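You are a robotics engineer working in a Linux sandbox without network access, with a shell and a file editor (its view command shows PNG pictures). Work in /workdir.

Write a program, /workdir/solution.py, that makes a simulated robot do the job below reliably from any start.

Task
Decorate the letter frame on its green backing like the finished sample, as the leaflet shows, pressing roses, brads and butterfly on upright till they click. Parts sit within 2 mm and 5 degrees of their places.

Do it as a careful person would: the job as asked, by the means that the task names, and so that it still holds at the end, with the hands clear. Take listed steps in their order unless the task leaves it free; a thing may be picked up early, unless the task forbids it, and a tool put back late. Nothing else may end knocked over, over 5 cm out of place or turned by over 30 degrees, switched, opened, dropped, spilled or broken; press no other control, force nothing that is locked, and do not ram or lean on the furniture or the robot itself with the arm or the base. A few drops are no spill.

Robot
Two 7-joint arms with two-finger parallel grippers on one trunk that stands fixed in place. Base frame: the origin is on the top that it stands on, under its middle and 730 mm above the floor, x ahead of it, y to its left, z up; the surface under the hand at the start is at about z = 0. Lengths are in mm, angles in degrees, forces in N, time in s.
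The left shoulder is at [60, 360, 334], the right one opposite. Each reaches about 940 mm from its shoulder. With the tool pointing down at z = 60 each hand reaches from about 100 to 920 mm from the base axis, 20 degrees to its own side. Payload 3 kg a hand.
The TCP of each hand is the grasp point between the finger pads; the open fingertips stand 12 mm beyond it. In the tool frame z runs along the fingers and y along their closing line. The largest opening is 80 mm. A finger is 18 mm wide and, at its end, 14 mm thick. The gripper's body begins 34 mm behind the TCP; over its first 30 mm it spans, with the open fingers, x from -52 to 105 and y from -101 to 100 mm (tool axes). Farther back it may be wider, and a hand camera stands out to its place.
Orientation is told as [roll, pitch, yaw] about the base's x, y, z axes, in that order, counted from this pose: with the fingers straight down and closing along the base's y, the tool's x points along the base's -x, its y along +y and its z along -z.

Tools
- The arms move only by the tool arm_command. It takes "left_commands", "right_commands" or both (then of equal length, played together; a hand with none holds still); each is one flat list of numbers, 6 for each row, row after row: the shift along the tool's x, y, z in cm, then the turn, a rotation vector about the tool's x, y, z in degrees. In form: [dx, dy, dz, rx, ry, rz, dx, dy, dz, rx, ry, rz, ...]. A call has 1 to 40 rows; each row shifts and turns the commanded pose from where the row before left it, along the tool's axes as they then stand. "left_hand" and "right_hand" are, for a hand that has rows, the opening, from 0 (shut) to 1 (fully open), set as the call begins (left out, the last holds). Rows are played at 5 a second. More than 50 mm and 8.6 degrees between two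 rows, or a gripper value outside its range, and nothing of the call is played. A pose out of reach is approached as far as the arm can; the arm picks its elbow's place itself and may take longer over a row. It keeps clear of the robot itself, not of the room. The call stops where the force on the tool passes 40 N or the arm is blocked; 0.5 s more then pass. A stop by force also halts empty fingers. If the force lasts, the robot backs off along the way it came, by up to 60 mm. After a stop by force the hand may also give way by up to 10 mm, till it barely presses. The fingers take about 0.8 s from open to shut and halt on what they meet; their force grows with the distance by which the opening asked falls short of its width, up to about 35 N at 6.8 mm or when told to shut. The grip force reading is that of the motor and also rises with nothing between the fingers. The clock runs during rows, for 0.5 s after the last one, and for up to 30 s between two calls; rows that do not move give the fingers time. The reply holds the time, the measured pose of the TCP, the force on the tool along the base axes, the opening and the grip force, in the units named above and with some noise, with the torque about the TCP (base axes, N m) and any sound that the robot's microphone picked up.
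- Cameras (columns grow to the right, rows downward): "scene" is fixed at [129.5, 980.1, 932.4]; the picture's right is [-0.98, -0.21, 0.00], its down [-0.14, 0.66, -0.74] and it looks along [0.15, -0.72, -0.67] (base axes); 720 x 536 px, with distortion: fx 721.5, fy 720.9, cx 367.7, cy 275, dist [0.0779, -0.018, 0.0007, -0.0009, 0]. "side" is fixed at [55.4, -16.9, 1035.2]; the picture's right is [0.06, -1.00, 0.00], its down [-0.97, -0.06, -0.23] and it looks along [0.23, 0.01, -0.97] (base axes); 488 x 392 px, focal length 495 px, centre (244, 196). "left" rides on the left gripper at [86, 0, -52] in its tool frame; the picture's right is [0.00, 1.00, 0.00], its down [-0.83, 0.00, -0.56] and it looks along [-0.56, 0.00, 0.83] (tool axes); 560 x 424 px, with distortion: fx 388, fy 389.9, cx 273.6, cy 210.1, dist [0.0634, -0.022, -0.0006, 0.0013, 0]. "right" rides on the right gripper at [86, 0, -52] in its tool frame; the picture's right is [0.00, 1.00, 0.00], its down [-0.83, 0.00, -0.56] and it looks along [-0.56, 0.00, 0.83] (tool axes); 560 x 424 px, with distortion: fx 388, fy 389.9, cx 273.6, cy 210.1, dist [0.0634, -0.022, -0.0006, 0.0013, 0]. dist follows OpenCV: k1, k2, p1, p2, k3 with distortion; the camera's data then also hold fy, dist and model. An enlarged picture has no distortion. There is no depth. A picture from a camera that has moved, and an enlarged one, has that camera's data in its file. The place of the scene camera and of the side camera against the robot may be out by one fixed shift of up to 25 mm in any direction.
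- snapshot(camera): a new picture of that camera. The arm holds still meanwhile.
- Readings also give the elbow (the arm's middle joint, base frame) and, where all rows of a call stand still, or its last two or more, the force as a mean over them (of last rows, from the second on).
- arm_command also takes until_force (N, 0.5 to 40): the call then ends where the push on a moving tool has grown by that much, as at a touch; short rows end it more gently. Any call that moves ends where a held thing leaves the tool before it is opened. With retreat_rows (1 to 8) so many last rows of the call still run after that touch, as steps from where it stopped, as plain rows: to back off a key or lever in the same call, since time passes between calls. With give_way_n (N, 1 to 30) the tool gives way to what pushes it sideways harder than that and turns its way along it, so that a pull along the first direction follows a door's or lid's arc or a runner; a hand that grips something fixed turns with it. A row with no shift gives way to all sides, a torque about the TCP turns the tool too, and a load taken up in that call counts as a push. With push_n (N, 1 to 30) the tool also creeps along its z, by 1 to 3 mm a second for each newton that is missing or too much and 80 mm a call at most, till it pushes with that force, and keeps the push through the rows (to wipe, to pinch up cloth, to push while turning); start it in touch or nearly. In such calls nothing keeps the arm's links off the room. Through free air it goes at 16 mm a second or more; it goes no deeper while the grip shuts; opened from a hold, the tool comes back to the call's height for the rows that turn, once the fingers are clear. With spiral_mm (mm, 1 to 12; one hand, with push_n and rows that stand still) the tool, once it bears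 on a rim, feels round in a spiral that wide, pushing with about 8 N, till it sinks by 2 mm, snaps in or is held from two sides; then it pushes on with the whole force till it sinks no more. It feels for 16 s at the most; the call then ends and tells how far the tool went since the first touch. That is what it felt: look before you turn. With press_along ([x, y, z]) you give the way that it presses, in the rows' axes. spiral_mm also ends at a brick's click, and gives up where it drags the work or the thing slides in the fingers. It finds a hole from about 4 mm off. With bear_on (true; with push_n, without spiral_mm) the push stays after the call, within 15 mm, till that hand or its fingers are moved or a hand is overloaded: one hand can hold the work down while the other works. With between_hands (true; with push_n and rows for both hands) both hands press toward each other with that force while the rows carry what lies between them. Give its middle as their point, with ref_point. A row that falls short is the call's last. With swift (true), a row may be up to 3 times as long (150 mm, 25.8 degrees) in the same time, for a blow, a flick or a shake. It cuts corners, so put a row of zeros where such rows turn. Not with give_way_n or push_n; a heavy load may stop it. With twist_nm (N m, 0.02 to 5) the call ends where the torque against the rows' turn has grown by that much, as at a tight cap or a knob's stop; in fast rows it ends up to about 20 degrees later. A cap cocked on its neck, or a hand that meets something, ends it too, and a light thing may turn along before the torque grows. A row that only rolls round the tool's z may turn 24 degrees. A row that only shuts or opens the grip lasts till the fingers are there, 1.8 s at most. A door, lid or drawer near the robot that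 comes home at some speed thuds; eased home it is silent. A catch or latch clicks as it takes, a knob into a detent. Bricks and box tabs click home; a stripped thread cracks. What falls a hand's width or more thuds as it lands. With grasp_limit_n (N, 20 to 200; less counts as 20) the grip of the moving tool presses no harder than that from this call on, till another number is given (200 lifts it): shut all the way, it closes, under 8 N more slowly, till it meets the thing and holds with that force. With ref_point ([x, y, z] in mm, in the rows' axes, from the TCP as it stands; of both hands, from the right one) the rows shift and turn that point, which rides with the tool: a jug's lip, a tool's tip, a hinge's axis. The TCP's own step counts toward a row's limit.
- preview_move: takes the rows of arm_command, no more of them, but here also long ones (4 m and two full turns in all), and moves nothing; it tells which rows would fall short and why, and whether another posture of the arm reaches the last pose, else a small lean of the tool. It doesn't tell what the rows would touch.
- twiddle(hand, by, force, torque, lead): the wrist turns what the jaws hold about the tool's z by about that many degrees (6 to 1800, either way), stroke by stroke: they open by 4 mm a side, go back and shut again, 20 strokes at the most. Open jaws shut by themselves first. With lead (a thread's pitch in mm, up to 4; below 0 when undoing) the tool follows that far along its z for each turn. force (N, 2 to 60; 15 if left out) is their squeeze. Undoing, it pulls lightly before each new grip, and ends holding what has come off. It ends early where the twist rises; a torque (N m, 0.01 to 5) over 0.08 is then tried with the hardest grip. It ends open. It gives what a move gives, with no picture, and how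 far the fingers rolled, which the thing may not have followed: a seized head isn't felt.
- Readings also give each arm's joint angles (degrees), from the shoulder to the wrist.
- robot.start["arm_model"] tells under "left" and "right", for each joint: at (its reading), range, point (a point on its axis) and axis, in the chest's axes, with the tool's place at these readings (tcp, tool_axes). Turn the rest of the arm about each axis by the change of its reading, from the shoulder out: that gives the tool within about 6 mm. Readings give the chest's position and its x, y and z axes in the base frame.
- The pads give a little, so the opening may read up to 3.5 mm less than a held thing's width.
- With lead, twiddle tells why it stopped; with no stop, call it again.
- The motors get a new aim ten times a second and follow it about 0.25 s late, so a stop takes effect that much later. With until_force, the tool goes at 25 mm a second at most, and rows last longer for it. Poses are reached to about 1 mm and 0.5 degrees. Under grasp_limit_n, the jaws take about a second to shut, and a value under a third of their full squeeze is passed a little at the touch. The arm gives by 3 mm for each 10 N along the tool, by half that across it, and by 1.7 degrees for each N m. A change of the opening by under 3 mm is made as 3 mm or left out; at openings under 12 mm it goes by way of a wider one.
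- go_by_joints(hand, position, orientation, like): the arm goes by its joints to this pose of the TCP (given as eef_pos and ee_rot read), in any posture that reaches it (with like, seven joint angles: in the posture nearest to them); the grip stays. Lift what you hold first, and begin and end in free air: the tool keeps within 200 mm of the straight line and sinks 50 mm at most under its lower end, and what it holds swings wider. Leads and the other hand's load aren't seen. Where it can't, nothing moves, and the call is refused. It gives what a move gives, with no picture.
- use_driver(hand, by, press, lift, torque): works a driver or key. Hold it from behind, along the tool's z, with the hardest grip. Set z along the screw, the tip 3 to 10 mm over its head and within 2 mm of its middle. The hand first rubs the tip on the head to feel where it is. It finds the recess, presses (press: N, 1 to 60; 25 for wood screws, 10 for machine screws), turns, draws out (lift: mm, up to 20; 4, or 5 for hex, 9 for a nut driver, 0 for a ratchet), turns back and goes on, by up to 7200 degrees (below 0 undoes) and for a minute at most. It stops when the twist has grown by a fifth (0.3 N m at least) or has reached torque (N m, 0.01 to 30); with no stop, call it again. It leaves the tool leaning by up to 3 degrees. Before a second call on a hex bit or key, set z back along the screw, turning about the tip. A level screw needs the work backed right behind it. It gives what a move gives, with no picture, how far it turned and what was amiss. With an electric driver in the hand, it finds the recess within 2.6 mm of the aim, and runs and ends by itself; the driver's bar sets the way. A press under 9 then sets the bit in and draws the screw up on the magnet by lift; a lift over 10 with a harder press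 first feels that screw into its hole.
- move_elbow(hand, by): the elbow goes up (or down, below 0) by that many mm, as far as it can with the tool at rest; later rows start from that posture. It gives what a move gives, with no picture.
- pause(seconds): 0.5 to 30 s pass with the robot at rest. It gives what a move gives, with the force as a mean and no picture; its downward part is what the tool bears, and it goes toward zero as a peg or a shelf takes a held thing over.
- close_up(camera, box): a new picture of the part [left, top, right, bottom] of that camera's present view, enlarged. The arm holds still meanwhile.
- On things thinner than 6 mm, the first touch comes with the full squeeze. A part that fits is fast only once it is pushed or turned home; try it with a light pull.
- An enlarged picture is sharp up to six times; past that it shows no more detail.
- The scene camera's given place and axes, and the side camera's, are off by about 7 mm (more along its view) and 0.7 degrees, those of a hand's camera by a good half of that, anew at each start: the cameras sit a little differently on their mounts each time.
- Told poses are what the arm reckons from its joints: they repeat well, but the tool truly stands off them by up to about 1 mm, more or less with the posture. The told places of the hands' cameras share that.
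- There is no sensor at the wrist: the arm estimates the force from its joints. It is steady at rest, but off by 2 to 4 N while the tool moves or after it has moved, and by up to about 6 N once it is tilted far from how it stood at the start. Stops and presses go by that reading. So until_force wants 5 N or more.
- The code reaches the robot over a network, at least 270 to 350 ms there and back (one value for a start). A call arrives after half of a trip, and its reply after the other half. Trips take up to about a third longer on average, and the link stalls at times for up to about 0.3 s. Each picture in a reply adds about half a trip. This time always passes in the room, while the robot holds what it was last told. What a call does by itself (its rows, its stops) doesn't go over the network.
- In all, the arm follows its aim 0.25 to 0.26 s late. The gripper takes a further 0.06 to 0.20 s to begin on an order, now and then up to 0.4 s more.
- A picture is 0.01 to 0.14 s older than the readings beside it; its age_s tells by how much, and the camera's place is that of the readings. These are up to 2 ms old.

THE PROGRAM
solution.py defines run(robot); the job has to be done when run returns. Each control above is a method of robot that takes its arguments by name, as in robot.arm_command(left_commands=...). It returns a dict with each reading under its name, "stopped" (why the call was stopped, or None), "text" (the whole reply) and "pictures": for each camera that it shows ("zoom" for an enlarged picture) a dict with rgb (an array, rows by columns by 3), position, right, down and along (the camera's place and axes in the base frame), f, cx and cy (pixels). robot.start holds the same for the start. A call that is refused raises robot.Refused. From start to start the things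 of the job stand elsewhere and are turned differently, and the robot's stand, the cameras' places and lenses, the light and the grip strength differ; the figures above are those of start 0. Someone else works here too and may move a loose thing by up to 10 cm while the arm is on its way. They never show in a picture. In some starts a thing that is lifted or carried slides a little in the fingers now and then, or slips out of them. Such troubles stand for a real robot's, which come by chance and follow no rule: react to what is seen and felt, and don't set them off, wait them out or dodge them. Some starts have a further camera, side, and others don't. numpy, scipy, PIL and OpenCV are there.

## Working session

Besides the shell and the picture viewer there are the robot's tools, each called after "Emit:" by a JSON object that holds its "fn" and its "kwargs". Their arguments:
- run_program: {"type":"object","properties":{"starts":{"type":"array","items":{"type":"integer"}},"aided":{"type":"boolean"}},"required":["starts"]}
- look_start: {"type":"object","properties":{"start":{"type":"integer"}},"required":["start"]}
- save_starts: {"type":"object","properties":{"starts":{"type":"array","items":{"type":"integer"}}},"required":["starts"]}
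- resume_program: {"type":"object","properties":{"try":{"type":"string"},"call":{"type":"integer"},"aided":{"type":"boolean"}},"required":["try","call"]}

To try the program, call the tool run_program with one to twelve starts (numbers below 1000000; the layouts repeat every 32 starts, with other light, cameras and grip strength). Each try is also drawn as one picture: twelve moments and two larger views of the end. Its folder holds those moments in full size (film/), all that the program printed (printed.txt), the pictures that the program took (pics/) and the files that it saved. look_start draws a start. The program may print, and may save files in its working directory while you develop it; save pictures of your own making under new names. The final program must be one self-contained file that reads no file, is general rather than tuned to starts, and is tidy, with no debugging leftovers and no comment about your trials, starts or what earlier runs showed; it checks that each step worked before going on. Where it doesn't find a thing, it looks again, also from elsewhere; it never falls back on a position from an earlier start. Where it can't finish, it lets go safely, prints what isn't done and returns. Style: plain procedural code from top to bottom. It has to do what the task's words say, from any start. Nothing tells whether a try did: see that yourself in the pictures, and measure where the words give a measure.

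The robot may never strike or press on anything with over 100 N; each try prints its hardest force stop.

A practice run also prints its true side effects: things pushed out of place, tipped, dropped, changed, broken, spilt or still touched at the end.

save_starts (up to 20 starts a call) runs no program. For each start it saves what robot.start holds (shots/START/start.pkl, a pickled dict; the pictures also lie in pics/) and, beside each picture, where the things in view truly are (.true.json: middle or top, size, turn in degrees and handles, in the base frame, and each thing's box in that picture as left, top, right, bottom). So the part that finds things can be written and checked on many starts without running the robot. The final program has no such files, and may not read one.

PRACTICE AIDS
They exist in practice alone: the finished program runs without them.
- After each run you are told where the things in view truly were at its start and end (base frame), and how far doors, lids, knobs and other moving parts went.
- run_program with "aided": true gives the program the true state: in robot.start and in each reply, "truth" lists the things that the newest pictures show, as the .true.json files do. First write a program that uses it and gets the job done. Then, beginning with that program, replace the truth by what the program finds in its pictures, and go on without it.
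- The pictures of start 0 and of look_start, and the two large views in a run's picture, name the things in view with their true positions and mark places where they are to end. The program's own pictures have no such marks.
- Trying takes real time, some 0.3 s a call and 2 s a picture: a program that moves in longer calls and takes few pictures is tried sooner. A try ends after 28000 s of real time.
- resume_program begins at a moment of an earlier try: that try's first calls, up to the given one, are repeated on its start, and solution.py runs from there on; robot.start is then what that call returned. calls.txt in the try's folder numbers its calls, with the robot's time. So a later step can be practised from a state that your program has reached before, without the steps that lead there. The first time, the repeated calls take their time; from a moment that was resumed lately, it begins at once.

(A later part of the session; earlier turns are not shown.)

```bash
cd /workdir && cat src/70_handling.py src/90_run.py
```

```text
# ---------------------------------------------------------------- picking up and laying down

# How firmly a held part is taken to keep its pose, in the tool's axes. One picture cannot tell x from z; parts slide along z.
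FIRM_HOLD = [6, 1, 1, 1.5, 1.5, 1.5]
SOFT_HOLD = [6, 1, 1, 1.5, 1.5, 10]
LOOSE_HOLD = [0.7, 0.7, 0.7, 0.05, 0.05, 0.01]


def look_at(job, hand, part):
    """An enlarged picture of a part, in which the others count as hidden unless they lie lower on the work."""
    others = [other for other in job.loose if other is not part] + [
        other for other in seated_parts(job)[1:] if other is not part and other.p[2] > part.p[2] - 4]
    return without(photograph(job, hand, middle_of(part), 2.4 * SHAPES[part.kind].radius + 30), others, 1.0)


def recognise(job, part, view):
    """Finds a part anew near its known place, in a picture from above."""
    point = grounded(job, middle_of(part))
    seen = spot_frame(view) if part.kind == "frame" else identify(view, [part.kind], point, 8)
    unmoved = guess_near(view, part.kind, part.p, part.R)
    if unmoved.share > 0.5 and unmoved.merit > (seen.merit if seen else 13):
        seen = unmoved
    if part.kind != "frame" and (not seen or seen.share < 0.6 or seen.off > 0.18):
        seen = max([guess for guess in (seen, identify(view, SMALL_KINDS, point, 8)) if guess], key=merit_of, default=None)
    if not seen or seen.kind != part.kind:
        lose(job, part, part.p)
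        if seen:
            note_part(job, seen)
        raise Setback(f"the {part.kind} is not where it was seen")
    part.p, part.R = seen.p, seen.R


def settle(job, views, part):
    """Takes a part to lie flat where it nearly does so, unless it may be bridging the mat's edge."""
    shape = SHAPES[part.kind]
    points = shape.cloud @ part.R.T + part.p
    levels = np.r_[level_at(job, points, 2), level_at(job, points, -2)]
    even = np.ptp(levels) == 0
    if levels.max() < 10 and tilt_of(part.R) < (13 if KINDS[part.kind].waist else 6 * even):
        R = levelled(part.R)
        level = levels[np.argmin(abs(levels - (middle_of(part) - R @ shape.middle)[2]))]
        p = resting(shape, R, np.r_[middle_of(part)[:2], level])
        part.p, part.R, _ = refine(views, shape, p, R, [0, 0, 5 if even or abs(level - part.p[2]) < 2 else 0.1, 50, 50, 0], FINE_STEPS)


def rise(job, hand):
    """Takes a hand that is low down back up to where it can swing freely."""
    p, R = pose(job, hand)
    legs = []
    if p[2] < 62:
        p = p + 25 * (UP if job.held else way_out(R))
        legs.append((p, R, 60))
    if p[2] < 125:
        p = p + way_out(R) * (145 - p[2]) / way_out(R)[2] - 15 * R[:, 0]
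        for way in (legs + [(p, R, 150)], legs):
            if way and arm_stays_clear(job, hand, way):
                slide(job, hand, way, 1)
                break
        if pose(job, hand)[0][2] < 90:
            reach_by_joints(job, hand, p, R, joints_now(job, hand))


def leads_on(job, earlier, plan):
    """Whether the hand can go straight on to a plan's grip from where it stands for an earlier one."""
    legs = [(plan.p + height * way_out(plan.R), plan.R, 25) for height in (HOVER, 0)]
    leads = alike(earlier, plan.hand, plan, 25) and arm_stays_clear(job, plan.hand, legs)
    if not leads and alike(earlier, plan.hand, plan, 25):
        job.failures.append(plan)
    return leads


def approach(job, part, seat):
    """Brings a hand over a part, measures how it lies, and gives the plan for gripping it."""
    plan = best_plan(job, part, seat)
    for liking in (5, 15, 30, 50):
        hand, job.trying = plan.hand, plan
        go_to(job, hand, station(plan.p, plan.R), plan.R, plan.posture)
        if KINDS[part.kind].soft:
            play(job, hand, [STILL] * 5, 80)
        views = [look_at(job, hand, part)]
        recognise(job, part, views[0])
        plan = best_plan(job, part, seat, plan, liking)
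        if leads_on(job, job.trying, plan):
            move(job, hand, plan.p + HOVER * way_out(plan.R), plan.R, opening=round(plan.width + 9))
            views.append(look_at(job, hand, part))
            part.share = measure(views, part)
            if min(appraise(view, part.kind, part.p, part.R).share for view in views) < 0.3:
                lose(job, part, part.p)
                raise Setback(f"the {part.kind} does not show as it should")
            settle(job, views, part)
            plan, job.trying = best_plan(job, part, seat, plan, liking + 6), plan
            if leads_on(job, job.trying, plan):
                return plan
            rise(job, hand)
    raise Setback(f"there is no settled way to grip the {part.kind}")


def drag_clear(job, part):
    """Bears lightly on a part with the shut fingertips and draws it away from an arm's foot."""
    way = way_to_drag(job, part)
    if way.cost > HOPELESS:
        return
    hand, R = way.hand, way.R
    go_to(job, hand, station(crown_of(part) + way.offset, R), R, way.posture)
    recognise(job, part, look_at(job, hand, part))
    p, shift = crown_of(part) + way.offset, drag_for(job, part)
    move(job, hand, p + HOVER * way_out(R), R, opening=0)
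    if descend(job, hand, [(p + 12 * UP, R, 25), (p - 8 * UP, R, 8)], 16):
        p = pose(job, hand)[0] - 2.2 * UP
        slide(job, hand, [(p, R, 10), (p + shift, R, 15)], until_force=18)
        part.p = part.p + (pose(job, hand)[0] - p) * [1, 1, 0]
    draw_back(job, hand)
    play(job, hand, [STILL] * 3, 50)
    rise(job, hand)


def follow_hand(job):
    """Keeps the pose of the held part up to date."""
    p, R = pose(job, job.hand)
    job.held.p, job.held.R = p + R @ job.held.hold[0], R @ job.held.hold[1]


def load_balls(part):
    """Balls, in the tool's axes, that cover a held part."""
    shape = SHAPES[part.kind]
    cells = np.unique(np.rint(np.r_[shape.cloud, shape.top[:, :3]][:, :2] / 24), axis=0) * 24
    centres = np.c_[cells, np.full(len(cells), shape.middle[2])] @ part.hold[1].T + part.hold[0]
    return np.c_[np.full(len(cells), 7), centres, np.full(len(cells), 16)]


def firm_hold(part):
    return SOFT_HOLD if KINDS[part.kind].soft else FIRM_HOLD


def shape_in_hand(job):
    """The held part's form; a soft one is squashed along the closing line."""
    part, shape = job.held, SHAPES[job.held.kind]
    if not KINDS[part.kind].soft:
        return shape
    line = part.hold[1][1]
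    squash = np.eye(3) - np.clip(1 - opening_now(job, job.hand) / part.width, 0, 0.3) * np.outer(line, line)
    return SimpleNamespace(**{**vars(shape), "cloud": shape.cloud @ squash, "top": np.c_[shape.top[:, :3] @ squash, shape.top[:, 3:]]})


def sense_hold(job, firmness, share_before=0.0):
    """Looks at the part in the fingers and learns how it sits there; gives how far it has shifted and tipped.

    If it has moved or shows worse than before, it is looked for as having slid or swung between the pads.
    """
    part, shape = job.held, shape_in_hand(job)
    follow_hand(job)
    view = photograph(job, job.hand, middle_of(part), 2.2 * shape.radius + 20)
    tcp, axes = view.tool

    def fit(firmness, drop=0, pitch=0):
        swung = twist(pitch * axes[:, 1])
        p, R, share = refine([view], shape, tcp + swung @ (part.p - tcp) - drop * UP, swung @ part.R, firmness, axes=axes)
        return SimpleNamespace(p=p, R=R, share=share, shift=norm(p + R @ shape.middle - middle_of(part)))

    best = fit(firmness)
    if best.share < max(share_before - 0.12, 0.4) or share_before and best.shift > 1:
        slid = [best] + [fit(firmness, drop) for drop in (-3, 3, 6)]
        swung = [fit(LOOSE_HOLD, drop, pitch) for drop in (-3, 0, 3, 6) for pitch in (0, -14, 14)]
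        best = (slid + swung)[np.argmax([fit.share + 0.06 for fit in slid] + [fit.share for fit in swung])]
    if KINDS[part.kind].soft and best.share < 0.45 and appraise(view, part.kind, part.p, part.R).off > 0.35:
        give_up_load(job)
    tipped = tilt_of(part.R.T @ best.R)
    if best.share > 0.3:
        part.p, part.R = best.p, best.R
    part.hold, part.share = held_as(part, tcp, axes), best.share
    return best.shift, tipped


def shut_gently(job, hand, width):
    """Shuts the fingers to a width, and a millimetre further each time till they feel a soft part; tells whether they do.

    The jaws make no step under 3 mm, so they open a little between two tries.
    """
    for opening in round(width) - np.arange(4):
        play(job, hand, [STILL] * 7, opening, grasp_limit_n=25)
        for _ in range(3):
            play(job, hand, [STILL])
            if job.now[hand + "_finger_force"] > 0.35:
                return True
        play(job, hand, [STILL] * 4, opening + 5)
    return False


def grasp(job, part, plan):
    """Grips a part as planned, and learns how it sits in the fingers."""
    hand, spec, job.trying = plan.hand, KINDS[part.kind], plan
    legs = [(plan.p + HOVER * way_out(plan.R), plan.R, 25), (plan.p + 6 * way_out(plan.R), plan.R, 25), (plan.p, plan.R, 15)]
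    touched = descend(job, hand, legs, 1.5, opening=round(plan.width + 9))
    if norm(pose(job, hand)[0] - plan.p) > 3:
        raise Setback(f"the fingers did not get down to the {part.kind}")
    if touched:
        slide(job, hand, [(pose(job, hand)[0] + 0.8 * UP, plan.R, 25)])
    if spec.soft:
        holds, part.width = shut_gently(job, hand, plan.width - spec.squeeze), plan.width
    else:
        squeeze = spec.squeeze if plan.square or spec.waist else 7.5
        play(job, hand, [STILL] * 7, plan.width - squeeze, grasp_limit_n=spec.force)
        part.width, may_roll = opening_now(job, hand) + 1.3, spec.waist and not plan.square
        holds = part.width > 7.5 and job.now[hand + "_finger_force"] > 1 and (may_roll or abs(part.width - plan.width) < 4.5)
    if not holds:
        raise Setback(f"the fingers did not close on the {part.kind} as they should")
    part.grip = opening_now(job, hand)
    p, R = pose(job, hand)
    part.p = part.p + R[:, 1] * ((p - plan.p) @ R[:, 1])
    job.held, part.hold = part, held_as(part, p, R)
    sense_hold(job, firm_hold(part) if plan.square else LOOSE_HOLD)
    job.load[hand] = load_balls(part)


def lift_off(job):
    """Lifts the gripped part. A soft one is held too lightly to feel, so a look has to tell whether it came along."""
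    rise(job, job.hand)
    if KINDS[job.held.kind].soft:
        sense_hold(job, SOFT_HOLD, job.held.share)
    job.trying = None


def release(job):
    """Opens the fingers a little and draws them away from the part."""
    hand, part = job.hand, job.held
    follow_hand(job)
    job.held, job.load[hand] = None, NO_LOAD
    play(job, hand, [STILL] * 3, max(part.width + 5, opening_now(job, hand) + 5))
    draw_back(job, hand)


def draw_back(job, hand):
    """Draws the fingers straight out from a part, up to about the height of hovering."""
    p, R = pose(job, hand)
    slide(job, hand, [(p + 24 * way_out(R), R, 40), (p + (HOVER + 5) * way_out(R), R, 130)], 1)
    job.aim[hand] = pose(job, hand)


def lay_down(job):
    """Lays the held part on a free spot of the mat, as upright as the grip allows."""
    hand, part = job.hand, job.held
    play(job, hand, [STILL])
    sense_hold(job, LOOSE_HOLD, part.share)
    p, R, posture = way_to_lay_down(job, hand, part)
    go_to(job, hand, station(p, R), R, posture)
    move(job, hand, p + HOVER * UP, R)
    descend(job, hand, [(p + 10 * UP, R, 25), (p, R, 12)], 2.5)
    release(job)
    rise(job, hand)
# ---------------------------------------------------------------- the job

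def new_job(robot):
    """All that the program knows and learns."""
    pictures = robot.start["pictures"]
    job = SimpleNamespace(
        robot=robot, now=robot.start, random=np.random.default_rng(0), hand="left", held=None, trying=None,
        fixed_cameras=[pictures[name]["position"] for name in ("scene", "side") if name in pictures],
        backing=SimpleNamespace(kind="backing", p=np.array([350.0, 110, 14]), R=turn(2, -90)),
        seats=[SimpleNamespace(kind=kind, base=base, place=np.array(place, float), rise=rise, part=None, detours=0, drags=0, flaw=None)
               for kind, base, place, rise in DESIGN],
        loose=[], failures=[], calibrated=[], lost_at=None, clicked=False, work_in_doubt=False,
        lens={hand: {key: pictures[hand][key] for key in ("f", "cx", "cy")} for hand in HANDS},
        load={hand: NO_LOAD for hand in HANDS}, fix={hand: np.zeros(6) for hand in HANDS},
        cast={hand: np.zeros(2) for hand in HANDS}, bias={hand: np.zeros(3) for hand in HANDS})
    job.aim = {hand: pose(job, hand) for hand in HANDS}
    return job


def attempt(step, *arguments, tries=2):
    """Runs a step until it comes off, a few times at most; tells whether it did."""
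    for _ in range(tries):
        try:
            step(*arguments)
            return True
        except Setback as trouble:
            print(f"Setback: {trouble}")
    return False


def free_hand(job):
    """Gets the working hand clear, and lays down what it still holds."""
    if not job.held and opening_now(job, job.hand) < 70:
        play(job, job.hand, [STILL] * 3, opening_now(job, job.hand) + 8)
    rise(job, job.hand)
    if job.held:
        lay_down(job)


def set_down_here(job):
    """Lowers the held part straight down till it touches, and lets go."""
    p, R = pose(job, job.hand)
    descend(job, job.hand, [(p - min(p[2] - 12, 190) * UP, R, 25)], 2.5)
    release(job)
    rise(job, job.hand)


def recover(job):
    """After a setback: remembers the grip that failed, frees the hand, and finds the work again if need be."""
    if job.trying:
        job.failures.append(job.trying)
        job.trying = None
    if not attempt(free_hand, job, tries=3) and job.held:
        attempt(set_down_here, job, tries=1)
    if job.work_in_doubt:
        job.work_in_doubt = not attempt(find_work, job)


def advance(job, seat, part):
    """Takes a loose part to its seat, or to a free spot where it will lie better; tells whether it now sits."""
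    clicks = KINDS[seat.kind].press
    if seat.drags < 3 and hemmed_in(job, part, seat):
        seat.drags += 1
        drag_clear(job, part)
    plan = approach(job, part, seat)
    if not in_place(job, seat, part) and not (job.clicked and misplacement(job, seat, part)[0] < 4):
        grasp(job, part, plan)
        if (clicks or part.kind == "collar") and in_place(job, seat, part, 15):
            turn_on_peg(job, seat)
        else:
            lift_off(job)
            if plan.turns is None:
                seat.detours += 1
                lay_down(job)
                return False
            mount(job, seat, plan.turns)
    for _ in range(2):
        if clicks and not job.clicked and part.share > 0.3 and in_place(job, seat, part):
            press_from_above(job, seat, part)
    if not (clicks and job.clicked or part.share > 0.3 and in_place(job, seat, part)):
        raise Setback(f"the {part.kind} does not sit on its pegs")
    if clicks and not job.clicked:
        seat.flaw = "gave no click"
    elif misplacement(job, seat, part)[2] > 5:
        seat.flaw = "seems to sit turned"
    return True


def fill(job, seat):
    """Gets a part onto one seat, looking for it and trying anew as needed."""
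    job.clicked = False
    for _ in range(12):
        part = loose_part(job, seat.kind)
        if not part:
            return
        try:
            if advance(job, seat, part):
                forget(job, part)
                part.p, part.R = seat_pose(job, seat)[0], levelled(part.R)
                seat.part, job.trying = part, None
                rise(job, job.hand)
                return
        except Setback as trouble:
            print(f"Setback: {trouble}")
            recover(job)


def can_take_part(job, seat):
    """Whether all that lies under a seat is there."""
    collars = [other for other in job.seats if other.kind == "collar" and norm(other.place + 8 * UP - seat.place) < 1]
    return seat is job.seats[0] or all(other.part for other in job.seats[:1] + collars)


def check_unfastened(job):
    """Looks whether the swirls and the letter, which only rest on their pegs, are still in place."""
    hand = stand_to_see(job, job.calibrated, job.backing.p, NEARER)[0]
    locate_work(job, [photograph(job, hand)], 3)
    for seat in job.seats[1:4]:
        if seat.part:
            seen = guess_near(look_at(job, hand, seat.part), seat.kind, *seat_pose(job, seat))
            aside, _, turned = misplacement(job, seat, seen)
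            if seen.share < 0.3 or aside > 3.5 or turned > 8:
                lose(job, seat.part, seen.p)
                seat.part = None


def run(robot):
    job = new_job(robot)
    if attempt(find_backing, job):
        for hand in HANDS:
            if attempt(calibrate_hand, job, hand):
                sweep(job, hand)
    if job.calibrated:
        for seat in job.seats:
            if can_take_part(job, seat):
                fill(job, seat)
        if job.seats[0].part and attempt(check_unfastened, job):
            for seat in job.seats[1:4]:
                if not seat.part:
                    fill(job, seat)
    for hand in HANDS:
        attempt(park, job, hand)
    flaws = [f"the {seat.kind} at {seat.place[:2].tolist()} {seat.flaw if seat.part else 'is missing'}"
             for seat in job.seats if seat.flaw or not seat.part]
    print("Not done: " + "; ".join(flaws) if flaws else "All parts are in place.")
```

```bash
cd /workdir && cat src/80_seating.py src/44_kinds.py && cat dev_head.py && cat rj.py mkresume.py
```

```text
# ---------------------------------------------------------------- setting parts on their pegs

FEELING = np.r_[[(0, 0)], circle(1.4, count=6)[[0, 3, 1, 4, 2, 5]], circle(2.6, count=6) @ turn(2, 30)[:2, :2]]


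def look_past_load(job):
    follow_hand(job)
    return without(photograph(job, job.hand), [job.held], 3.0)


def turn_from_seat(job, seat, part):
    return wrap(heading(seat_pose(job, seat)[1].T @ part.R[:, 0]), KINDS[part.kind].period)


def misplacement(job, seat, part):
    """How far a part is from its seat: sideways, in height at its worst point, and in turn."""
    p, cloud = seat_pose(job, seat)[0], SHAPES[part.kind].cloud
    heights = (cloud @ part.R.T + part.p - p)[:, 2] - cloud[:, 2]
    return norm((middle_of(part) - p)[:2]), abs(heights).max(), abs(turn_from_seat(job, seat, part))


def in_place(job, seat, part, turn_allowed=3.8):
    aside, height, turned = misplacement(job, seat, part)
    return aside < 2.2 and height < 3.5 and turned < turn_allowed


def lower_onto_pegs(job, seat, p, R):
    """Lowers the held part onto its pegs; while it stands on top of them, lifts it and tries a little to the side."""
    hand, play_room = job.hand, 3.2 if KINDS[seat.kind].press else 2.6
    depth = -0.3 if seat.kind == "letter" else 0.8
    for offset in FEELING:
        goal = p + np.r_[offset, 0]
        legs = [(goal + (seat.rise + 3.5) * UP, R, 25), (goal - depth * UP, R, 10)]
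        if offset.any():
            slide(job, hand, [(job.aim[hand][0] + 3 * UP, R, 15), legs.pop(0)])
        if not descend(job, hand, legs, play_room + depth) or pose(job, hand)[0][2] - p[2] < play_room:
            return
    raise Setback(f"the {seat.kind} does not find its pegs")


def thread_onto_peg(job, seat, p, R):
    """Lowers a soft part onto its peg. It is held too lightly to feel a miss, so a look part way down has to tell."""
    hand, part, share = job.hand, job.held, job.held.share
    descend(job, hand, [(p + (seat.rise + 3.5) * UP, R, 25), (p + (seat.rise - 3.3) * UP, R, 8)], 1.5, rest=1)
    shift, tipped = sense_hold(job, SOFT_HOLD, share)
    if pose(job, hand)[0][2] - p[2] > seat.rise - 1.3 or shift > 1.9 or tipped > 9 or part.share < max(share - 0.25, 0.3):
        raise Setback(f"the {seat.kind} has missed its peg")
    descend(job, hand, [(p - 0.8 * UP, R, 10)], 4)


def press_home(job, hand, deepest, hardest):
    """Presses straight down, a little harder each time, till there is a click or the tool sinks too deep; then eases off.

    The arm bends aside under load, so its aim follows the sideways force that builds up.
    """
    (start, R), first = job.aim[hand], job.now[hand + "_wrist_force"]
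    while not job.clicked and pose(job, hand)[0][2] > deepest:
        p, force = job.aim[hand][0], job.now[hand + "_wrist_force"]
        step = np.r_[0.12 * np.subtract(force, first)[:2], -np.clip(0.3 * (hardest - force[2]), 1, 3)]
        if force[2] > hardest - 1 or norm(force) > 36 or norm(p + step - pose(job, hand)[0]) > 19 or slide(job, hand, [(p + step, R, 8)], 2):
            break
    slide(job, hand, [(np.r_[start[:2], max(pose(job, hand)[0][2] - 1.3, job.aim[hand][0][2])], R, 20)], 1)


def inspect(job, seat, part):
    """Measures a part that was just let go, from close by and from above, first of all as sitting on its seat."""
    views = [look_at(job, job.hand, part)]
    rise(job, job.hand)
    views.append(look_at(job, job.hand, part))
    p, R, _ = refine(views, SHAPES[part.kind], seat_pose(job, seat)[0], levelled(part.R), [0.3, 0.3, 0.5, 0.3, 0.3, 0.02], FINE_STEPS)
    seated = np.mean([appraise(view, part.kind, p, R).share for view in views])
    part.share = measure(views, part)
    if seated > part.share - 0.05:
        part.p, part.R, part.share = p, R, seated


def mount(job, seat, turns):
    """Carries the held part to its seat, sets it on its pegs and looks how it sits."""
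    hand, part = job.hand, job.held

    def goal():
        p, R = seat_pose(job, seat)
        return tool_for(part.hold, p, R @ turns)

    p, R = goal()
    posture = reach_cost(job, hand, p, R, part.width, joints_now(job, hand))[1]
    if posture is None:
        raise Setback(f"the seat of the {part.kind} is out of reach with this grip")
    go_to(job, hand, station(p, R), R, posture)
    views = [look_past_load(job)]
    locate_work(job, views, 3)
    p, R = goal()
    move(job, hand, p + HOVER * UP, R)
    views.append(look_past_load(job))
    if not locate_work(job, views, 1.5) and part.kind != "frame":
        job.work_in_doubt = True
        raise Setback("the frame does not show where it should be")
    share = part.share
    if sense_hold(job, firm_hold(part), share)[1] > 7 or part.share < max(share - 0.25, 0.3):
        raise Setback(f"the {part.kind} has slid in the fingers")
    p, R = goal()
    (thread_onto_peg if KINDS[part.kind].soft else lower_onto_pegs)(job, seat, p, R)
    if KINDS[part.kind].press == "held":
        press_home(job, hand, min(p[2] - 0.6, pose(job, hand)[0][2] - 1.5), 30)
    release(job)
    inspect(job, seat, part)


def turn_on_peg(job, seat):
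    """Turns the held part, which sits on its peg, the right way round, and looks how it then sits."""
    part, (p, R) = job.held, pose(job, job.hand)
    spin = turn(2, -turn_from_seat(job, seat, part))
    slide(job, job.hand, [(part.p + spin @ (p - part.p), spin @ R, 10)], 2)
    release(job)
    inspect(job, seat, part)


def press_from_above(job, seat, part):
    """Presses a part that sits on its peg with the shut fingertips, and looks how it then sits."""
    hand, R = job.hand, tool_axes(heading(-pose(job, job.hand)[1][:, 0]))
    p = np.r_[middle_of(part)[:2], seat_pose(job, seat)[0][2] + SHAPES[part.kind].cloud[:, 2].max() + FINGERTIP]
    move(job, hand, p + 25 * UP, R, opening=0)
    descend(job, hand, [(p + 6 * UP, R, 25), (p - 3 * UP, R, 8)], 7)
    press_home(job, hand, p[2] - 9, 36)
    draw_back(job, hand)
    play(job, hand, [STILL] * 3, 50)
    inspect(job, seat, part)
SHAPES = make_shapes()


def kind_of(name, tint, tips, grips, waist=None, tipped=(), period=360, press=None, force=25, squeeze=80):
    """What there is to know about a kind of part.

    tint: its colour; tips: the lowest level for the fingertips, the one that its seat needs, and the highest;
    grips: the middle, direction and width of each grip that suits its seat;
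    waist: where a round part is held when it lies tipped over; tipped: the tilts at which it then rests;
    press: how it is pressed on, if it is to click; force and squeeze: how hard and how far the fingers may shut on it.
    """
    return SimpleNamespace(shape=SHAPES[name], tint=np.array(tint), tips=tips, grips=grips, waist=waist, tipped=tipped, period=period,
                           press=press, force=force, squeeze=squeeze, soft=squeeze < 6)


def brad_kind(name, tint, width, waist, tipped, period=360, press="from above"):
    """A brad's rim has sixteen facets; it keeps its turn only when gripped across two of them."""
    grips = [(0, 0, angle, width) for angle in np.arange(11.25, 180, 22.5)]
    return kind_of(name, tint, (2.5, 4, 5.8), grips, waist, tipped, period, press, 40)


def rose_kind(name, tint, width, waist, tilt, press="held", squeeze=7.5):
    grips = [(0, 0, angle, width) for angle in range(0, 180, 15)]
    return kind_of(name, tint, (5, 6, 9), grips, waist, (tilt, 180), 360, press, 25, squeeze)


KINDS = {
    "frame": kind_of("frame", (-0.05, 0.03), (1.6, 1.6, 3), [(-60, 4, 0, 44), (60, 4, 0, 44), (0, 81, 90, 42), (0, -77, 90, 50)]),
    "curled swirl": kind_of("curled swirl", (0.40, -0.28), (3, 3, 6), [(1.9, -16.2, 44, 12.3), (0, 12, 0, 28.5)]),
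    "long swirl": kind_of("long swirl", (0.42, -0.30), (3, 3, 6), [(8.4, 0.1, 174, 12.6), (6.6, -8.1, 164, 13)]),
    "letter": kind_of("letter", (0.44, -0.42), (6, 9.5, 10.3), [(0, 4, 0, 45.6)]),
    "butterfly": kind_of("butterfly", (0.53, -0.56), (4.5, 7, 7.8), [(0, -1.1, 90, 26.5)], press="from above"),
    "collar": kind_of("collar", (-0.13, -0.43), (2, 2, 3),
                      [(*turn(2, a)[:2, 0] * 2.5, a + 1.4, 48.9) for a in range(0, 360, 72)], tipped=(28, 50), period=72, squeeze=0.9),
    "pearl": brad_kind("pearl", (0.10, -0.10), 14, 7, (98, 125, 150, 175), 1, "held"),
    "brass brad": brad_kind("brass brad", (0.39, -0.64), 17.6, 5, (33, 90, 180)),
    "steel brad": brad_kind("steel brad", (0.12, -0.08), 17.6, 5, (33, 90, 180)),
    "teal rose": rose_kind("teal rose", (-0.32, -0.21), 23.6, 12, 62),
    "pink rose": rose_kind("pink rose", (0.52, 0.02), 32, 13, 45),
    "cream rose": rose_kind("cream rose", (0.11, -0.32), 35.8, 14, 38, "from above", 2.8)}

# The leaflet's order: each part, what it sits on, its place there, and how far its pegs stand up.
DESIGN = [
    ("frame", "backing", (0, 0, 0), 8),
    ("curled swirl", "frame", (-65, 70, 8), 5), ("long swirl", "frame", (65, -60, 8), 5), ("letter", "backing", (0, 0, 0), 5),
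    ("butterfly", "frame", (0, 81, 8), 5), ("collar", "frame", (60, 40, 8), 13), ("collar", "frame", (-60, -26, 8), 13),
    ("pearl", "frame", (70, 78, 8), 5), ("pearl", "frame", (47, 89, 8), 5),
    ("brass brad", "frame", (-20, -75, 8), 5), ("steel brad", "frame", (4, -75, 8), 5), ("steel brad", "frame", (28, -75, 8), 5),
    ("teal rose", "frame", (-62, 21, 8), 5), ("teal rose", "frame", (63, -5, 8), 5), ("teal rose", "frame", (-55, -78, 8), 5),
    ("pink rose", "frame", (60, 40, 16), 5), ("cream rose", "frame", (-60, -26, 16), 5)]
FRAME_PEGS = [(-74, 78, 13), (-59, 50, 13), (72.5, -45, 13), (63, -84, 13)] + [
    (u, v, z + rise) for kind, base, (u, v, z), rise in DESIGN if base == "frame" and "swirl" not in kind]
ORANGE_TINT = np.array([0.40, -0.635])
import pickle,time,os,builtins,traceback
LOG=open('log.txt','a'); VF=open('views.pkl','ab'); TILES=[]; DEV=SimpleNamespace(n=0,job=None,t0=time.time())
np.set_printoptions(suppress=True,linewidth=200,precision=2)
def print(*a,**k): builtins.print(*a,**k,file=LOG,flush=True)
def r1(a,n=1): return str(np.round(np.asarray(a,float),n).tolist()).replace(' ','')
class Spy:
    def __init__(s,r): s.r=r; s.start=r.start; s.n=0; s.Refused=r.Refused
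    def __getattr__(s,k):
        def f(**a):
            s.n+=1
            try: r=getattr(s.r,k)(**a)
            except s.Refused as e: print('REFUSED',k,e,{q:v for q,v in a.items() if 'commands' not in q}); raise
            if k in('snapshot','close_up','preview_move'): return r
            h=a.get('hand') or ('left' if 'left_commands' in a else 'right')
            extra=[l for l in r['text'].split('\n') if not l.startswith(('t:','left_','right_','chest','left joints allow','right joints allow'))]
            opts={k:round(v,2) if isinstance(v,float) else v for k,v in a.items() if k not in('hand','position','orientation','like') and 'commands' not in k}
            print(f"  [{s.n}] t{r.get('t')} {k[:3]} {h[0]} {r.get(h+'_eef_pos')} {r.get(h+'_ee_rot')} F{r.get(h+'_wrist_force')} o{r.get(h+'_opening')}/{r.get(h+'_finger_force')}".replace(', ',','),r1(r.get(h+'_joint angles'),0).replace('.0','') if k[0]=='g' else '',opts or '',*extra,'STOP' if r['stopped'] else '')
            return r
        return f
def hook(name,after=None,before=None):
    f=globals()[name]
    def g(*a,**k):
        b=before(*a,**k) if before else None
        r=f(*a,**k)
        if after: after(r,b,*a,**k)
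        return r
    globals()[name]=g
def tile(v,kind,p,R,text,size=200):
    px,n,d=expected_edges(v,SHAPES[kind],p,R); c=(px.min(0)+px.max(0))/2; k=size/(np.ptp(px,axis=0).max()*1.3+6)
    if kind in('frame','backing'): c,k=np.array([280,210]),size/560
    im=cv2.warpAffine(np.ascontiguousarray(v.rgb[...,::-1]),np.array([[k,0,size/2-c[0]*k],[0,k,size/2-c[1]*k]]),(size,size),flags=cv2.INTER_CUBIC)
    im=np.uint8(np.clip(255*(im/max(np.percentile(im,98),1))**.85,0,255))
    for q,r in zip((px-c)*k+size/2,d): cv2.circle(im,tuple(np.round(np.clip(q,-999,999)*8).astype(int).tolist()),4,(255,255,0) if r else (255,0,0),-1,cv2.LINE_AA,3)
    cv2.putText(im,f'{v.n} {text}',(2,12),0,.42,(0,0,0),3); cv2.putText(im,f'{v.n} {text}',(2,12),0,.42,(255,255,255))
    os.makedirs('tiles',exist_ok=True); cv2.imwrite(f'tiles/{v.n:03d}_{text.split()[0]}.png',im)
def desc(p): return f'{p.kind} {r1(p.p)} yaw {heading(p.R[:,0]):.1f} tilt {tilt_of(p.R):.1f}'
def a_job(job,b,robot): job.robot=Spy(robot); DEV.job=job
def a_photo(v,b,job,hand,*a):
    DEV.n+=1; v.n=DEV.n; DEV.view=v
    pickle.dump(dict({k:x for k,x in vars(v).items() if k not in('tones','slopes','hidden','directions','rgb')},png=cv2.imencode('.png',v.rgb)[1],hand=hand,fix=job.fix[hand],call=job.robot.n,
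        parts=[(q.kind,q.p,q.R) for q in job.loose],seated=[(q.kind,q.p,q.R) for q in seated_parts(job)],backing=(job.backing.p,job.backing.R)),VF); VF.flush()
def a_ident(r,b,v,kinds,point,reach):
    print('ident',v.n,len(kinds),r1(point,0),r and f'{desc(r)} m{r.merit:.0f} s{r.share:.2f} o{r.off:.2f}')
    if r: tile(v,r.kind,r.p,r.R,'id '+r.kind)
def a_measure(r,b,views,part):
    print('measure',[v.n for v in views],desc(part),f's{r:.2f} moved',r1(part.p-b[0],2),r1(twist_of(part.R@b[1].T)))
    for v in views: tile(v,part.kind,part.p,part.R,'ms '+part.kind)
def a_settle(r,b,job,views,part):
    if part.p is not b[0]: print('settle',desc(part))
def a_hold(r,b,job,*a):
    h=job.held.hold; m=SHAPES[job.held.kind].middle
    print('hold',DEV.view.n,job.held.kind,'shift',r1(h[0]+h[1]@m-b[0]-b[1]@m,2),'turn',r1(twist_of(h[1]@b[1].T)),f's{job.held.share:.2f}','at',r1(h[0]),'axis',r1(h[1][:,2],3)); tile(DEV.view,job.held.kind,job.held.p,job.held.R,'hold')
def a_board(r,b,job,q,views,*a):
    print('base',[v.n for v in views],q.kind,r1(r[0],2),round(heading(r[1][:,0]),2),'moved',r1(r[0]-q.p,2),f's{r[2]:.2f}'); tile(views[-1],q.kind,r[0],r[1],'base')
def a_plan(p,b,job,part,seat,*a): print('plan',part.kind,p.hand,r1(p.p),'yaw',round(heading(-p.R[:,0])),'lean',round(np.degrees(np.arctan2(p.R[2,0],-p.R[2,2]))),'w',round(p.width,1),'cost',round(p.cost,1),'direct' if p.turns is not None else 'STAGE')
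def a_fill(r,b,job,seat):
    e=''
    if seat.part:
        p,R=seat_pose(job,seat); q=seat.part; e=f"{r1((q.p-p)@R,2)} yaw {wrap(heading(R.T@q.R[:,0]),KINDS[q.kind].period):.1f} tilt {tilt_of(q.R):.1f} {r1(misplacement(job,seat,q))} s{q.share:.2f} {seat.flaw or ''}"
    print('SEAT',seat.kind,r1(seat.place,0),'t',job.now['t'],'real',round(time.time()-DEV.t0),'cpu',round(time.process_time()),'call',job.robot.n,'OK' if seat.part else 'MISSING',e)
hook('new_job',a_job); hook('photograph',a_photo); hook('identify',a_ident)
hook('measure',a_measure,lambda v,p:(p.p,p.R)); hook('settle',a_settle,lambda j,v,p:(p.p,p.R)); hook('sense_hold',a_hold,lambda job,*a:job.held.hold)
hook('fit_board',a_board); hook('best_plan',a_plan); hook('fill',a_fill)
for f in('lower_onto_pegs','thread_onto_peg'): hook(f,None,lambda job,seat,p,R:print('goal',r1(p-job.bias[job.hand])))
hook('inspect',lambda r,b,job,seat,part:print('inspect',desc(part),f's{part.share:.2f}',r1(misplacement(job,seat,part)),'clicked' if job.clicked else ''))
hook('calibrate_hand',lambda r,b,job,h:print('CAL',h,job.fix[h],job.bias[h],job.cast[h],job.backing.p))
hook('sweep',lambda r,b,job,h:print('LOOSE',len(job.loose),[(p.kind,r1(p.p,0),round(tilt_of(p.R)),round(p.merit)) for p in job.loose]))
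_run=run
def run(robot):
    try: _run(robot)
    except BaseException: print(traceback.format_exc()); builtins.print(traceback.format_exc()[-600:])
def a_recover(job):
    DEV.setbacks=getattr(DEV,'setbacks',0)+1
    if DEV.setbacks>DEV.most or job.now['t']>DEV.longest: raise KeyboardInterrupt('too many setbacks')
DEV.most=9; DEV.longest=2000
hook('recover',None,a_recover)
def b_fill(job,seat):
    pickle.dump((job.robot.n,[s is seat for s in job.seats].index(True),pickle.dumps({k:v for k,v in vars(job).items() if k not in('robot','now')})),SF); SF.flush()
SF=open('states.pkl','ab')
hook('fill',None,b_fill)

def b_slide(job,hand,legs,*a,**k): return postures_along(job,hand,legs)
def a_slide(r,way,job,hand,legs,*a,**k):
    J=joints_now(job,hand); c=ball_centres(hand,np.array([way[-1],J]),ARM_BALLS); gaps=(np.minimum(room_distance(job,c),c[...,2]+10)-ARM_BALLS[:,4]).min(1)
    if not r and (abs(J-way[-1]).max()>4 or gaps.min()<15): print('DRIFT',hand,r1(way[0],0),r1(way[-1],0),r1(J,0),'gaps',r1(gaps,0))
hook('slide',a_slide,b_slide)
hook('way_to_lay_down',lambda r,b,job,hand,part:print('lay',r1(r[0]),'yaw',round(heading(-r[1][:,0])),'lean',round(np.degrees(np.arctan2(r[1][2,0],-r[1][2,2]))),'tilt',round(tilt_of(r[1]@part.hold[1]))))
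hook('way_to_drag',lambda r,b,job,part:print('drag',desc(part),r.hand,r1(crown_of(part)),r1(r.offset),'yaw',round(heading(-r.R[:,0])),'lean',round(np.degrees(np.arctan2(r.R[2,0],-r.R[2,2]))),'cost',round(r.cost,1),'shift',r1(drag_for(job,part))))
from vw import *
def job_at(r,n,hand='right'):
    d=raws(r)[n]
    job=SimpleNamespace(backing=SimpleNamespace(kind='backing',p=d['backing'][0],R=d['backing'][1]),fixed_cameras=[],load={h:NO_LOAD for h in HANDS},calibrated=list(HANDS),hand=hand,failures=[],
      loose=[SimpleNamespace(kind=k,p=p,R=R,merit=50) for k,p,R in d['parts']],
      seats=[SimpleNamespace(kind=k,base=b,place=np.array(p,float),rise=r,part=None,detours=0,drags=0) for k,b,p,r in DESIGN],now={h+'_joint angles':REST for h in HANDS})
    for s,(k,p,R) in zip(job.seats,d['seated']): s.part=SimpleNamespace(kind=k,p=p,R=R)
    return job
def lean_of(R): return np.degrees(np.arctan2(R[2,0],-R[2,2]))
def showplan(p): print(p.hand,p.p.round(1),'yaw',round(heading(-p.R[:,0])),'lean',round(lean_of(p.R)),'w',round(p.width,1),'cost',round(p.cost,1),'direct' if p.turns is not None else 'STAGE')
# python3 mkresume.py run seat_index [extra.py]  -> solution.py that resumes there; prints the call number
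import sys,pickle,base64,zlib,build
from vw import rundir
def states(r):
    f=open(rundir(r)+'/states.pkl','rb'); L=[]
    while True:
        try: L.append(pickle.load(f))
        except EOFError: return L
def write(blob,body):
    s=build.source()+'\n\n'+open('dev_head.py').read()+f'''
import base64,zlib
def _run(robot):
    job=SimpleNamespace(**pickle.loads(zlib.decompress(base64.b64decode({base64.b64encode(zlib.compress(blob))!r}))),robot=Spy(robot),now=robot.start); DEV.job=job; DEV.longest=9000
    body(job)
'''+body
    open('solution.py','w').write(s)
if __name__=='__main__':
    k=int(sys.argv[2]); n,i,blob=[s for s in states(sys.argv[1]) if s[1]==k][0]
    last=int(sys.argv[3]) if len(sys.argv)>3 and sys.argv[3].isdigit() else 17
    write(blob,open(sys.argv[3]).read() if len(sys.argv)>3 and not sys.argv[3].isdigit() else f'''
def body(job):
    for seat in job.seats[{k}:{last}]:
        if can_take_part(job,seat): fill(job,seat)
    for hand in HANDS: attempt(park,job,hand)
''')
    print('call',n)
```

```bash
cd /workdir && cat src/50_spotting.py && cat t7.py && python3 build.py dev_head.py
```

```text
# ---------------------------------------------------------------- telling which part lies how

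def direction_maps(view):
    """For eight directions of an edge's normal, how good such an edge is at each pixel."""
    if view.directions is None:
        gx, gy = view.slopes
        xx, xy, yy = ((a * b).sum(2) for a, b in ((gx, gx), (gx, gy), (gy, gy)))
        worth = edge_worth(view, np.sqrt(xx + yy)) * (view.hidden == 0)
        cos, sin = (xx - yy) / (xx + yy + 1e-9), 2 * xy / (xx + yy + 1e-9)
        view.directions = [np.float32(worth * (0.5 + 0.5 * (cos * np.cos(a) + sin * np.sin(a))) ** 4) for a in np.arange(8) * np.pi / 4]
    return view.directions


def resting(shape, R, point):
    """The origin of a part that is turned like this and rests with its middle over a point of a level surface."""
    p = point - R @ shape.middle
    p[2] = point[2] - (shape.cloud @ R[2]).min()
    return p


def scan(view, shape, turns, point, reach, keep=3):
    """The likeliest poses of a part that rests within reach of a point, turned in one of these ways."""
    scale = view.f / ((point - view.position) @ view.axes[2])
    cell = max(scale * (0.3 + shape.radius / 24), 1.0)
    span, pad = int(reach * scale / cell) + 1, int((reach + 1.5 * shape.radius + 20) * scale / cell) + 3
    corner = project(view, point) - pad * cell
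    width = np.ones((int(cell * 0.8) * 2 + 1,) * 2, np.uint8)
    shrink = np.array([[cell, 0, corner[0]], [0, cell, corner[1]]])
    maps = [cv2.warpAffine(cv2.dilate(m, width), shrink, (2 * pad, 2 * pad), flags=cv2.WARP_INVERSE_MAP) for m in direction_maps(view)]
    maps = np.array([cv2.GaussianBlur(m, (0, 0), 0.6) - 0.7 * cv2.blur(m, (9, 9)) for m in maps])
    windows = np.lib.stride_tricks.sliding_window_view(maps, (2 * span + 1,) * 2, (1, 2))
    ranked = []
    for R in turns:
        p = resting(shape, R, point)
        pixels, normals, _ = expected_edges(view, shape, p, R, 70)
        x, y = np.clip(np.rint((pixels - corner) / cell).astype(int) - span, 0, windows.shape[1] - 1).T
        votes = windows[np.rint(heading(normals.T) / 22.5).astype(int) % 8, y, x].mean(0)
        shift = (np.array(np.unravel_index(votes.argmax(), votes.shape))[::-1] - span) * cell
        middle = p + R @ shape.middle
        ranked.append((votes.max(), p + on_level(view, project(view, middle) + shift, middle[2]) - middle, R))
    return [(p, R) for _, p, R in sorted(ranked, key=lambda r: -r[0])[:keep]]


def ways_to_lie(kind, tipped):
    """The turns in which a kind of part may rest: on its underside, or tipped over."""
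    spec = KINDS[kind]
    if not tipped:
        return turn(2, np.arange(0, spec.period, np.clip(260 / spec.shape.radius, 3, 12)))
    return [turn(2, yaw) @ turn(0, tilt) @ turn(2, spin) for tilt in spec.tipped for yaw in range(0, 360, 15)
            for spin in range(0, spec.period, 18 if tilt < 80 else 360)]


def outline_of(view, shape, p, R):
    """A mask of where a part shows in a picture."""
    return paint(np.zeros_like(view.hidden), shape, project(view, shape.cloud @ R.T + p))


def without(view, parts, margin=2.0):
    """The same picture with these parts, and so many mm round them, counted as hidden."""
    hidden = view.hidden.copy()
    for part in parts:
        depth = (part.p - view.position) @ view.axes[2]
        if depth > 40:
            width = 2 * int(margin * view.f / depth + 0.5) + 1
            hidden |= cv2.dilate(outline_of(view, SHAPES[part.kind], part.p, part.R), np.ones((width, width), np.uint8))
    return SimpleNamespace(**{**vars(view), "hidden": hidden, "directions": None})


def tint_under(view, mask):
    """How much redder and how much bluer than green a picture is under a mask."""
    tone = np.log(np.add(cv2.mean(view.rgb, cv2.erode(mask, None) & ~view.hidden)[:3], 4))
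    return tone[::2] - tone[1] - view.cast


def ink_on_underside(view, p, R):
    """How much of the ring round a brad's hole, which should be plain, is much darker than the rest."""
    places = np.concatenate([at_heights(circle(radius, count=24), 0)[0] for radius in (3.8, 5, 6.2, 7.4)]) @ R.T + p
    pixels = project(view, places)
    tones = sample(view.tones[..., 0], pixels[None])[0][in_picture(view, pixels) & ~behind_fingers(view, pixels)]
    return np.mean(tones < np.median(tones) - 0.4) if len(tones) else 0.0


def appraise(view, kind, p, R):
    """A guess at a part, with the share of its edges that show, how far its colour is off, and its merit.

    Any straight edge looks much like a brad on its rim, and any disc like one upside down, so these need more proof.
    """
    shape = SHAPES[kind]
    pixels, normals, depths = expected_edges(view, shape, p, R)
    scale = view.f / depths
    worth = nearby_edges(view, pixels, normals, scale, max(0.35, 1.2 / scale.mean()))[1]
    apart = norm(pixels[:, None] - pixels, axis=2) / scale.mean()
    length = 2.5 * (1 + shape.radius / 40) / np.exp(-0.5 * (apart / (1 + shape.radius / 40)) ** 2).sum(1)
    seen = length * (in_picture(view, pixels) & ~behind_fingers(view, pixels))
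    off = norm(tint_under(view, outline_of(view, shape, p, R)) - KINDS[kind].tint)
    share = seen @ worth / max(seen.sum(), min(0.6 * length.sum(), 250))
    facing, on_rim = unit(view.position - p) @ R[:, 2], "brad" in kind and abs(R[2, 2]) < 0.35
    merit = seen.sum() * (share - 0.3 - 6 * max(off - (0.15 if on_rim else 0.08), 0) ** 2) - 6 * on_rim
    if len(shape.under) and facing < -0.45:
        merit -= 10 * max(0.6 - worth[-len(HOLE):].mean(), 0) / 0.6
    if "brad" in kind and facing < -0.15:
        merit -= 120 * ink_on_underside(view, p, R)
    return SimpleNamespace(kind=kind, p=p, R=R, share=share, off=off, merit=merit)


def guess_near(view, kind, p, R):
    """The appraised pose in which a kind of part suits the picture best, starting from a rough one."""
    first = 1 + SHAPES[kind].radius / 30
    p, R, _ = refine([view], SHAPES[kind], p, R, [0, 0, 1, 0.06, 0.06, 0], (first, first, 1, 1, 0.6, 0.6, 0.4, 0.3, 0.3))
    return appraise(view, kind, p, R)


def merit_of(part):
    return part.merit


def spot_frame(view):
    """The frame, found by its grey-blue colour even where only some of it shows; None if it is not there."""
    places, [(tones, seen)] = mosaic([view], on_level(view, view.centre, 14)[:2], (900, 900), 14, 3)
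    tones = cv2.blur(tones, (3, 3))
    likeness = seen * np.clip(2 - norm(tones[..., ::2] - tones[..., 1:2] - view.cast - KINDS["frame"].tint, axis=2) / 0.08, -1, 1)
    cells = np.stack(np.meshgrid(*[np.arange(-150, 151, 3)] * 2, indexing="ij"), -1)
    matches = []
    for yaw in range(0, 180, 3):
        q = cells @ turn(2, yaw)[:2, :2]
        border = within(q, 164, 204) & ~within(q, 76, 112)
        match = cv2.filter2D(np.float32(likeness), -1, np.float32(1.3 * border - 0.3 * within(q, 194, 234)), borderType=0)
        matches.append((match.max(), yaw, places[np.unravel_index(match.argmax(), match.shape)] - 8 * UP))
    _, yaw, p = max(matches, key=lambda match: match[0])
    fits = [refine([view], SHAPES["frame"], p, turn(2, yaw + flip), [0, 0, 0.5, 0.5, 0.5, 0], (6, 5, 4, 3, 2, 1.5, 1, 1, 0.6, 0.4))
            for flip in (0, 180)]
    best = max((appraise(view, "frame", p, R) for p, R, _ in fits), key=merit_of)
    return best if best.share > 0.55 and best.off < 0.2 and best.merit > 80 else None


def face_of_brad(view, brad):
    """A tipped brad's outline is much the same from both ends, so its letter or its hole has to tell which way it faces."""
    shape, middle = SHAPES[brad.kind], middle_of(brad)
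    guesses = [brad]
    for flip in (0, 180):
        turns = [brad.R @ turn(0, flip) @ turn(2, spin) for spin in range(0, 360, 15)]
        rough = sorted((appraise(view, brad.kind, middle - R @ shape.middle, R) for R in turns), key=merit_of)
        guesses += [guess_near(view, brad.kind, guess.p, guess.R) for guess in rough[-3:]]
    return max(guesses, key=merit_of)


def identify(view, kinds, point, reach):
    """The part of one of these kinds that lies within reach of a point; None if nothing suits."""
    def tried(kinds, tipped):
        return [guess_near(view, kind, p, R) for kind in kinds if KINDS[kind].tipped or not tipped
                for p, R in scan(view, SHAPES[kind], ways_to_lie(kind, tipped), point, reach + 0.7 * SHAPES[kind].radius)]

    best = max(tried(kinds, False), key=merit_of)
    sure = best.share > 0.7 and best.off < 0.15
    tipped = tried([best.kind] if sure else kinds, True)
    brads = [guess for guess in tipped if "brad" in guess.kind and tilt_of(guess.R) > 45 and guess.share > 0.6 and guess.off < 0.4]
    tipped += [face_of_brad(view, brad) for brad in sorted(brads, key=lambda brad: brad.off - brad.share)[:2]]
    best = max([best] + tipped, key=merit_of)
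    return best if best.share > 0.42 and best.merit > 13 else None


def measure(views, part):
    """Settles a part's pose from two pictures, trying the depths and turns that one picture leaves in doubt."""
    shape, middle = SHAPES[part.kind], middle_of(part)
    starts = [(middle + depth * unit(views[0].position - middle), part.R, FINE_STEPS) for depth in (0, 3, -3, 6, -6)]
    turns = [part.R]
    if "brad" in part.kind:
        turns += [part.R @ turn(2, 180)]
    elif not KINDS[part.kind].waist:
        turns += [twist(12 * np.array(axis)) @ part.R for axis in ((1, 0, 0), (-1, 0, 0), (0, 1, 0), (0, -1, 0))]
    fits = []
    for start, R, steps in starts + [(middle, R, (2.5, 2, 1.5, 1) + FINE_STEPS) for R in turns]:
        p, R, _ = refine(views, shape, start - R @ shape.middle, R, [0, 0, 0.1, 0.02, 0.02, 0], steps)
        fits.append([appraise(view, part.kind, p, R) for view in views])
    best = max(fits, key=lambda fit: sum(map(merit_of, fit)))
    part.p, part.R = best[0].p, best[0].R
    return np.mean([guess.share for guess in best])
from inst import *
import json,time,sys
YB=json.load(open('yb.json'))
def lean_of(R): return np.degrees(np.arctan2(R[2,0],-R[2,2]))
def mkjob(s):
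    job=SimpleNamespace(backing=SimpleNamespace(kind='backing',p=np.array([350.,YB[s],14]),R=turn(2,-90)),fixed_cameras=[],load={h:NO_LOAD for h in HANDS},calibrated=list(HANDS),hand='left',failures=[],loose=[],
      seats=[SimpleNamespace(kind=k,base=b,place=np.array(p,float),rise=r,part=None,detours=0,drags=0) for k,b,p,r in DESIGN],now={h+'_joint angles':REST for h in HANDS})
    for t in json.load(open(f'shots/{s}/pics/000_scene.true.json'))['things']:
        if t['name'] not in KIND: continue
        p,R=origin(t); k=KIND[t['name']]
        if t['tilt']>13 and KINDS[k].waist:
            R=turn(2,np.random.uniform(0,360))@turn(0,t['tilt']); c=np.array(t['centre'],float); p=resting(SH[k],R,grounded(job,c))
        elif t['tilt']>0: p[2]=level_at(job,p[None],8)[0]
        job.loose.append(SimpleNamespace(kind=k,p=p,R=R,merit=50,tilt=t['tilt']))
    return job
if __name__=='__main__':
  np.random.seed(0); T=[]
  for s in range(int(sys.argv[1]),int(sys.argv[2])):
    job=mkjob(s)
    for seat in job.seats:
        c=[p for p in job.loose if p.kind==seat.kind]
        if c:
            part=c[0]; r=min(norm(part.p[:2]-[60,y]) for y in (356.4,-356.4)); t=time.time()
            try:
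                pl=best_plan(job,part,seat); T.append(time.time()-t)
                if pl.cost>14 and not 35<pl.cost<50: print(s,part.kind,part.p.round().tolist(),'r',round(r),'tilt',part.tilt,pl.hand[0],'cost',round(pl.cost),'lean',round(lean_of(pl.R)),'direct' if pl.turns is not None else 'stage')
                if pl.turns is None: T.append(-1)
            except Setback as e: print(s,part.kind,part.p.round(),'r',round(r),'FAIL')
            forget(job,part)
        p,R=seat_pose(job,seat); seat.part=SimpleNamespace(kind=seat.kind,p=p,R=R)
  T=np.array(T); print('staged',(T<0).sum(),'time',T[T>0].mean(),T.max())
```

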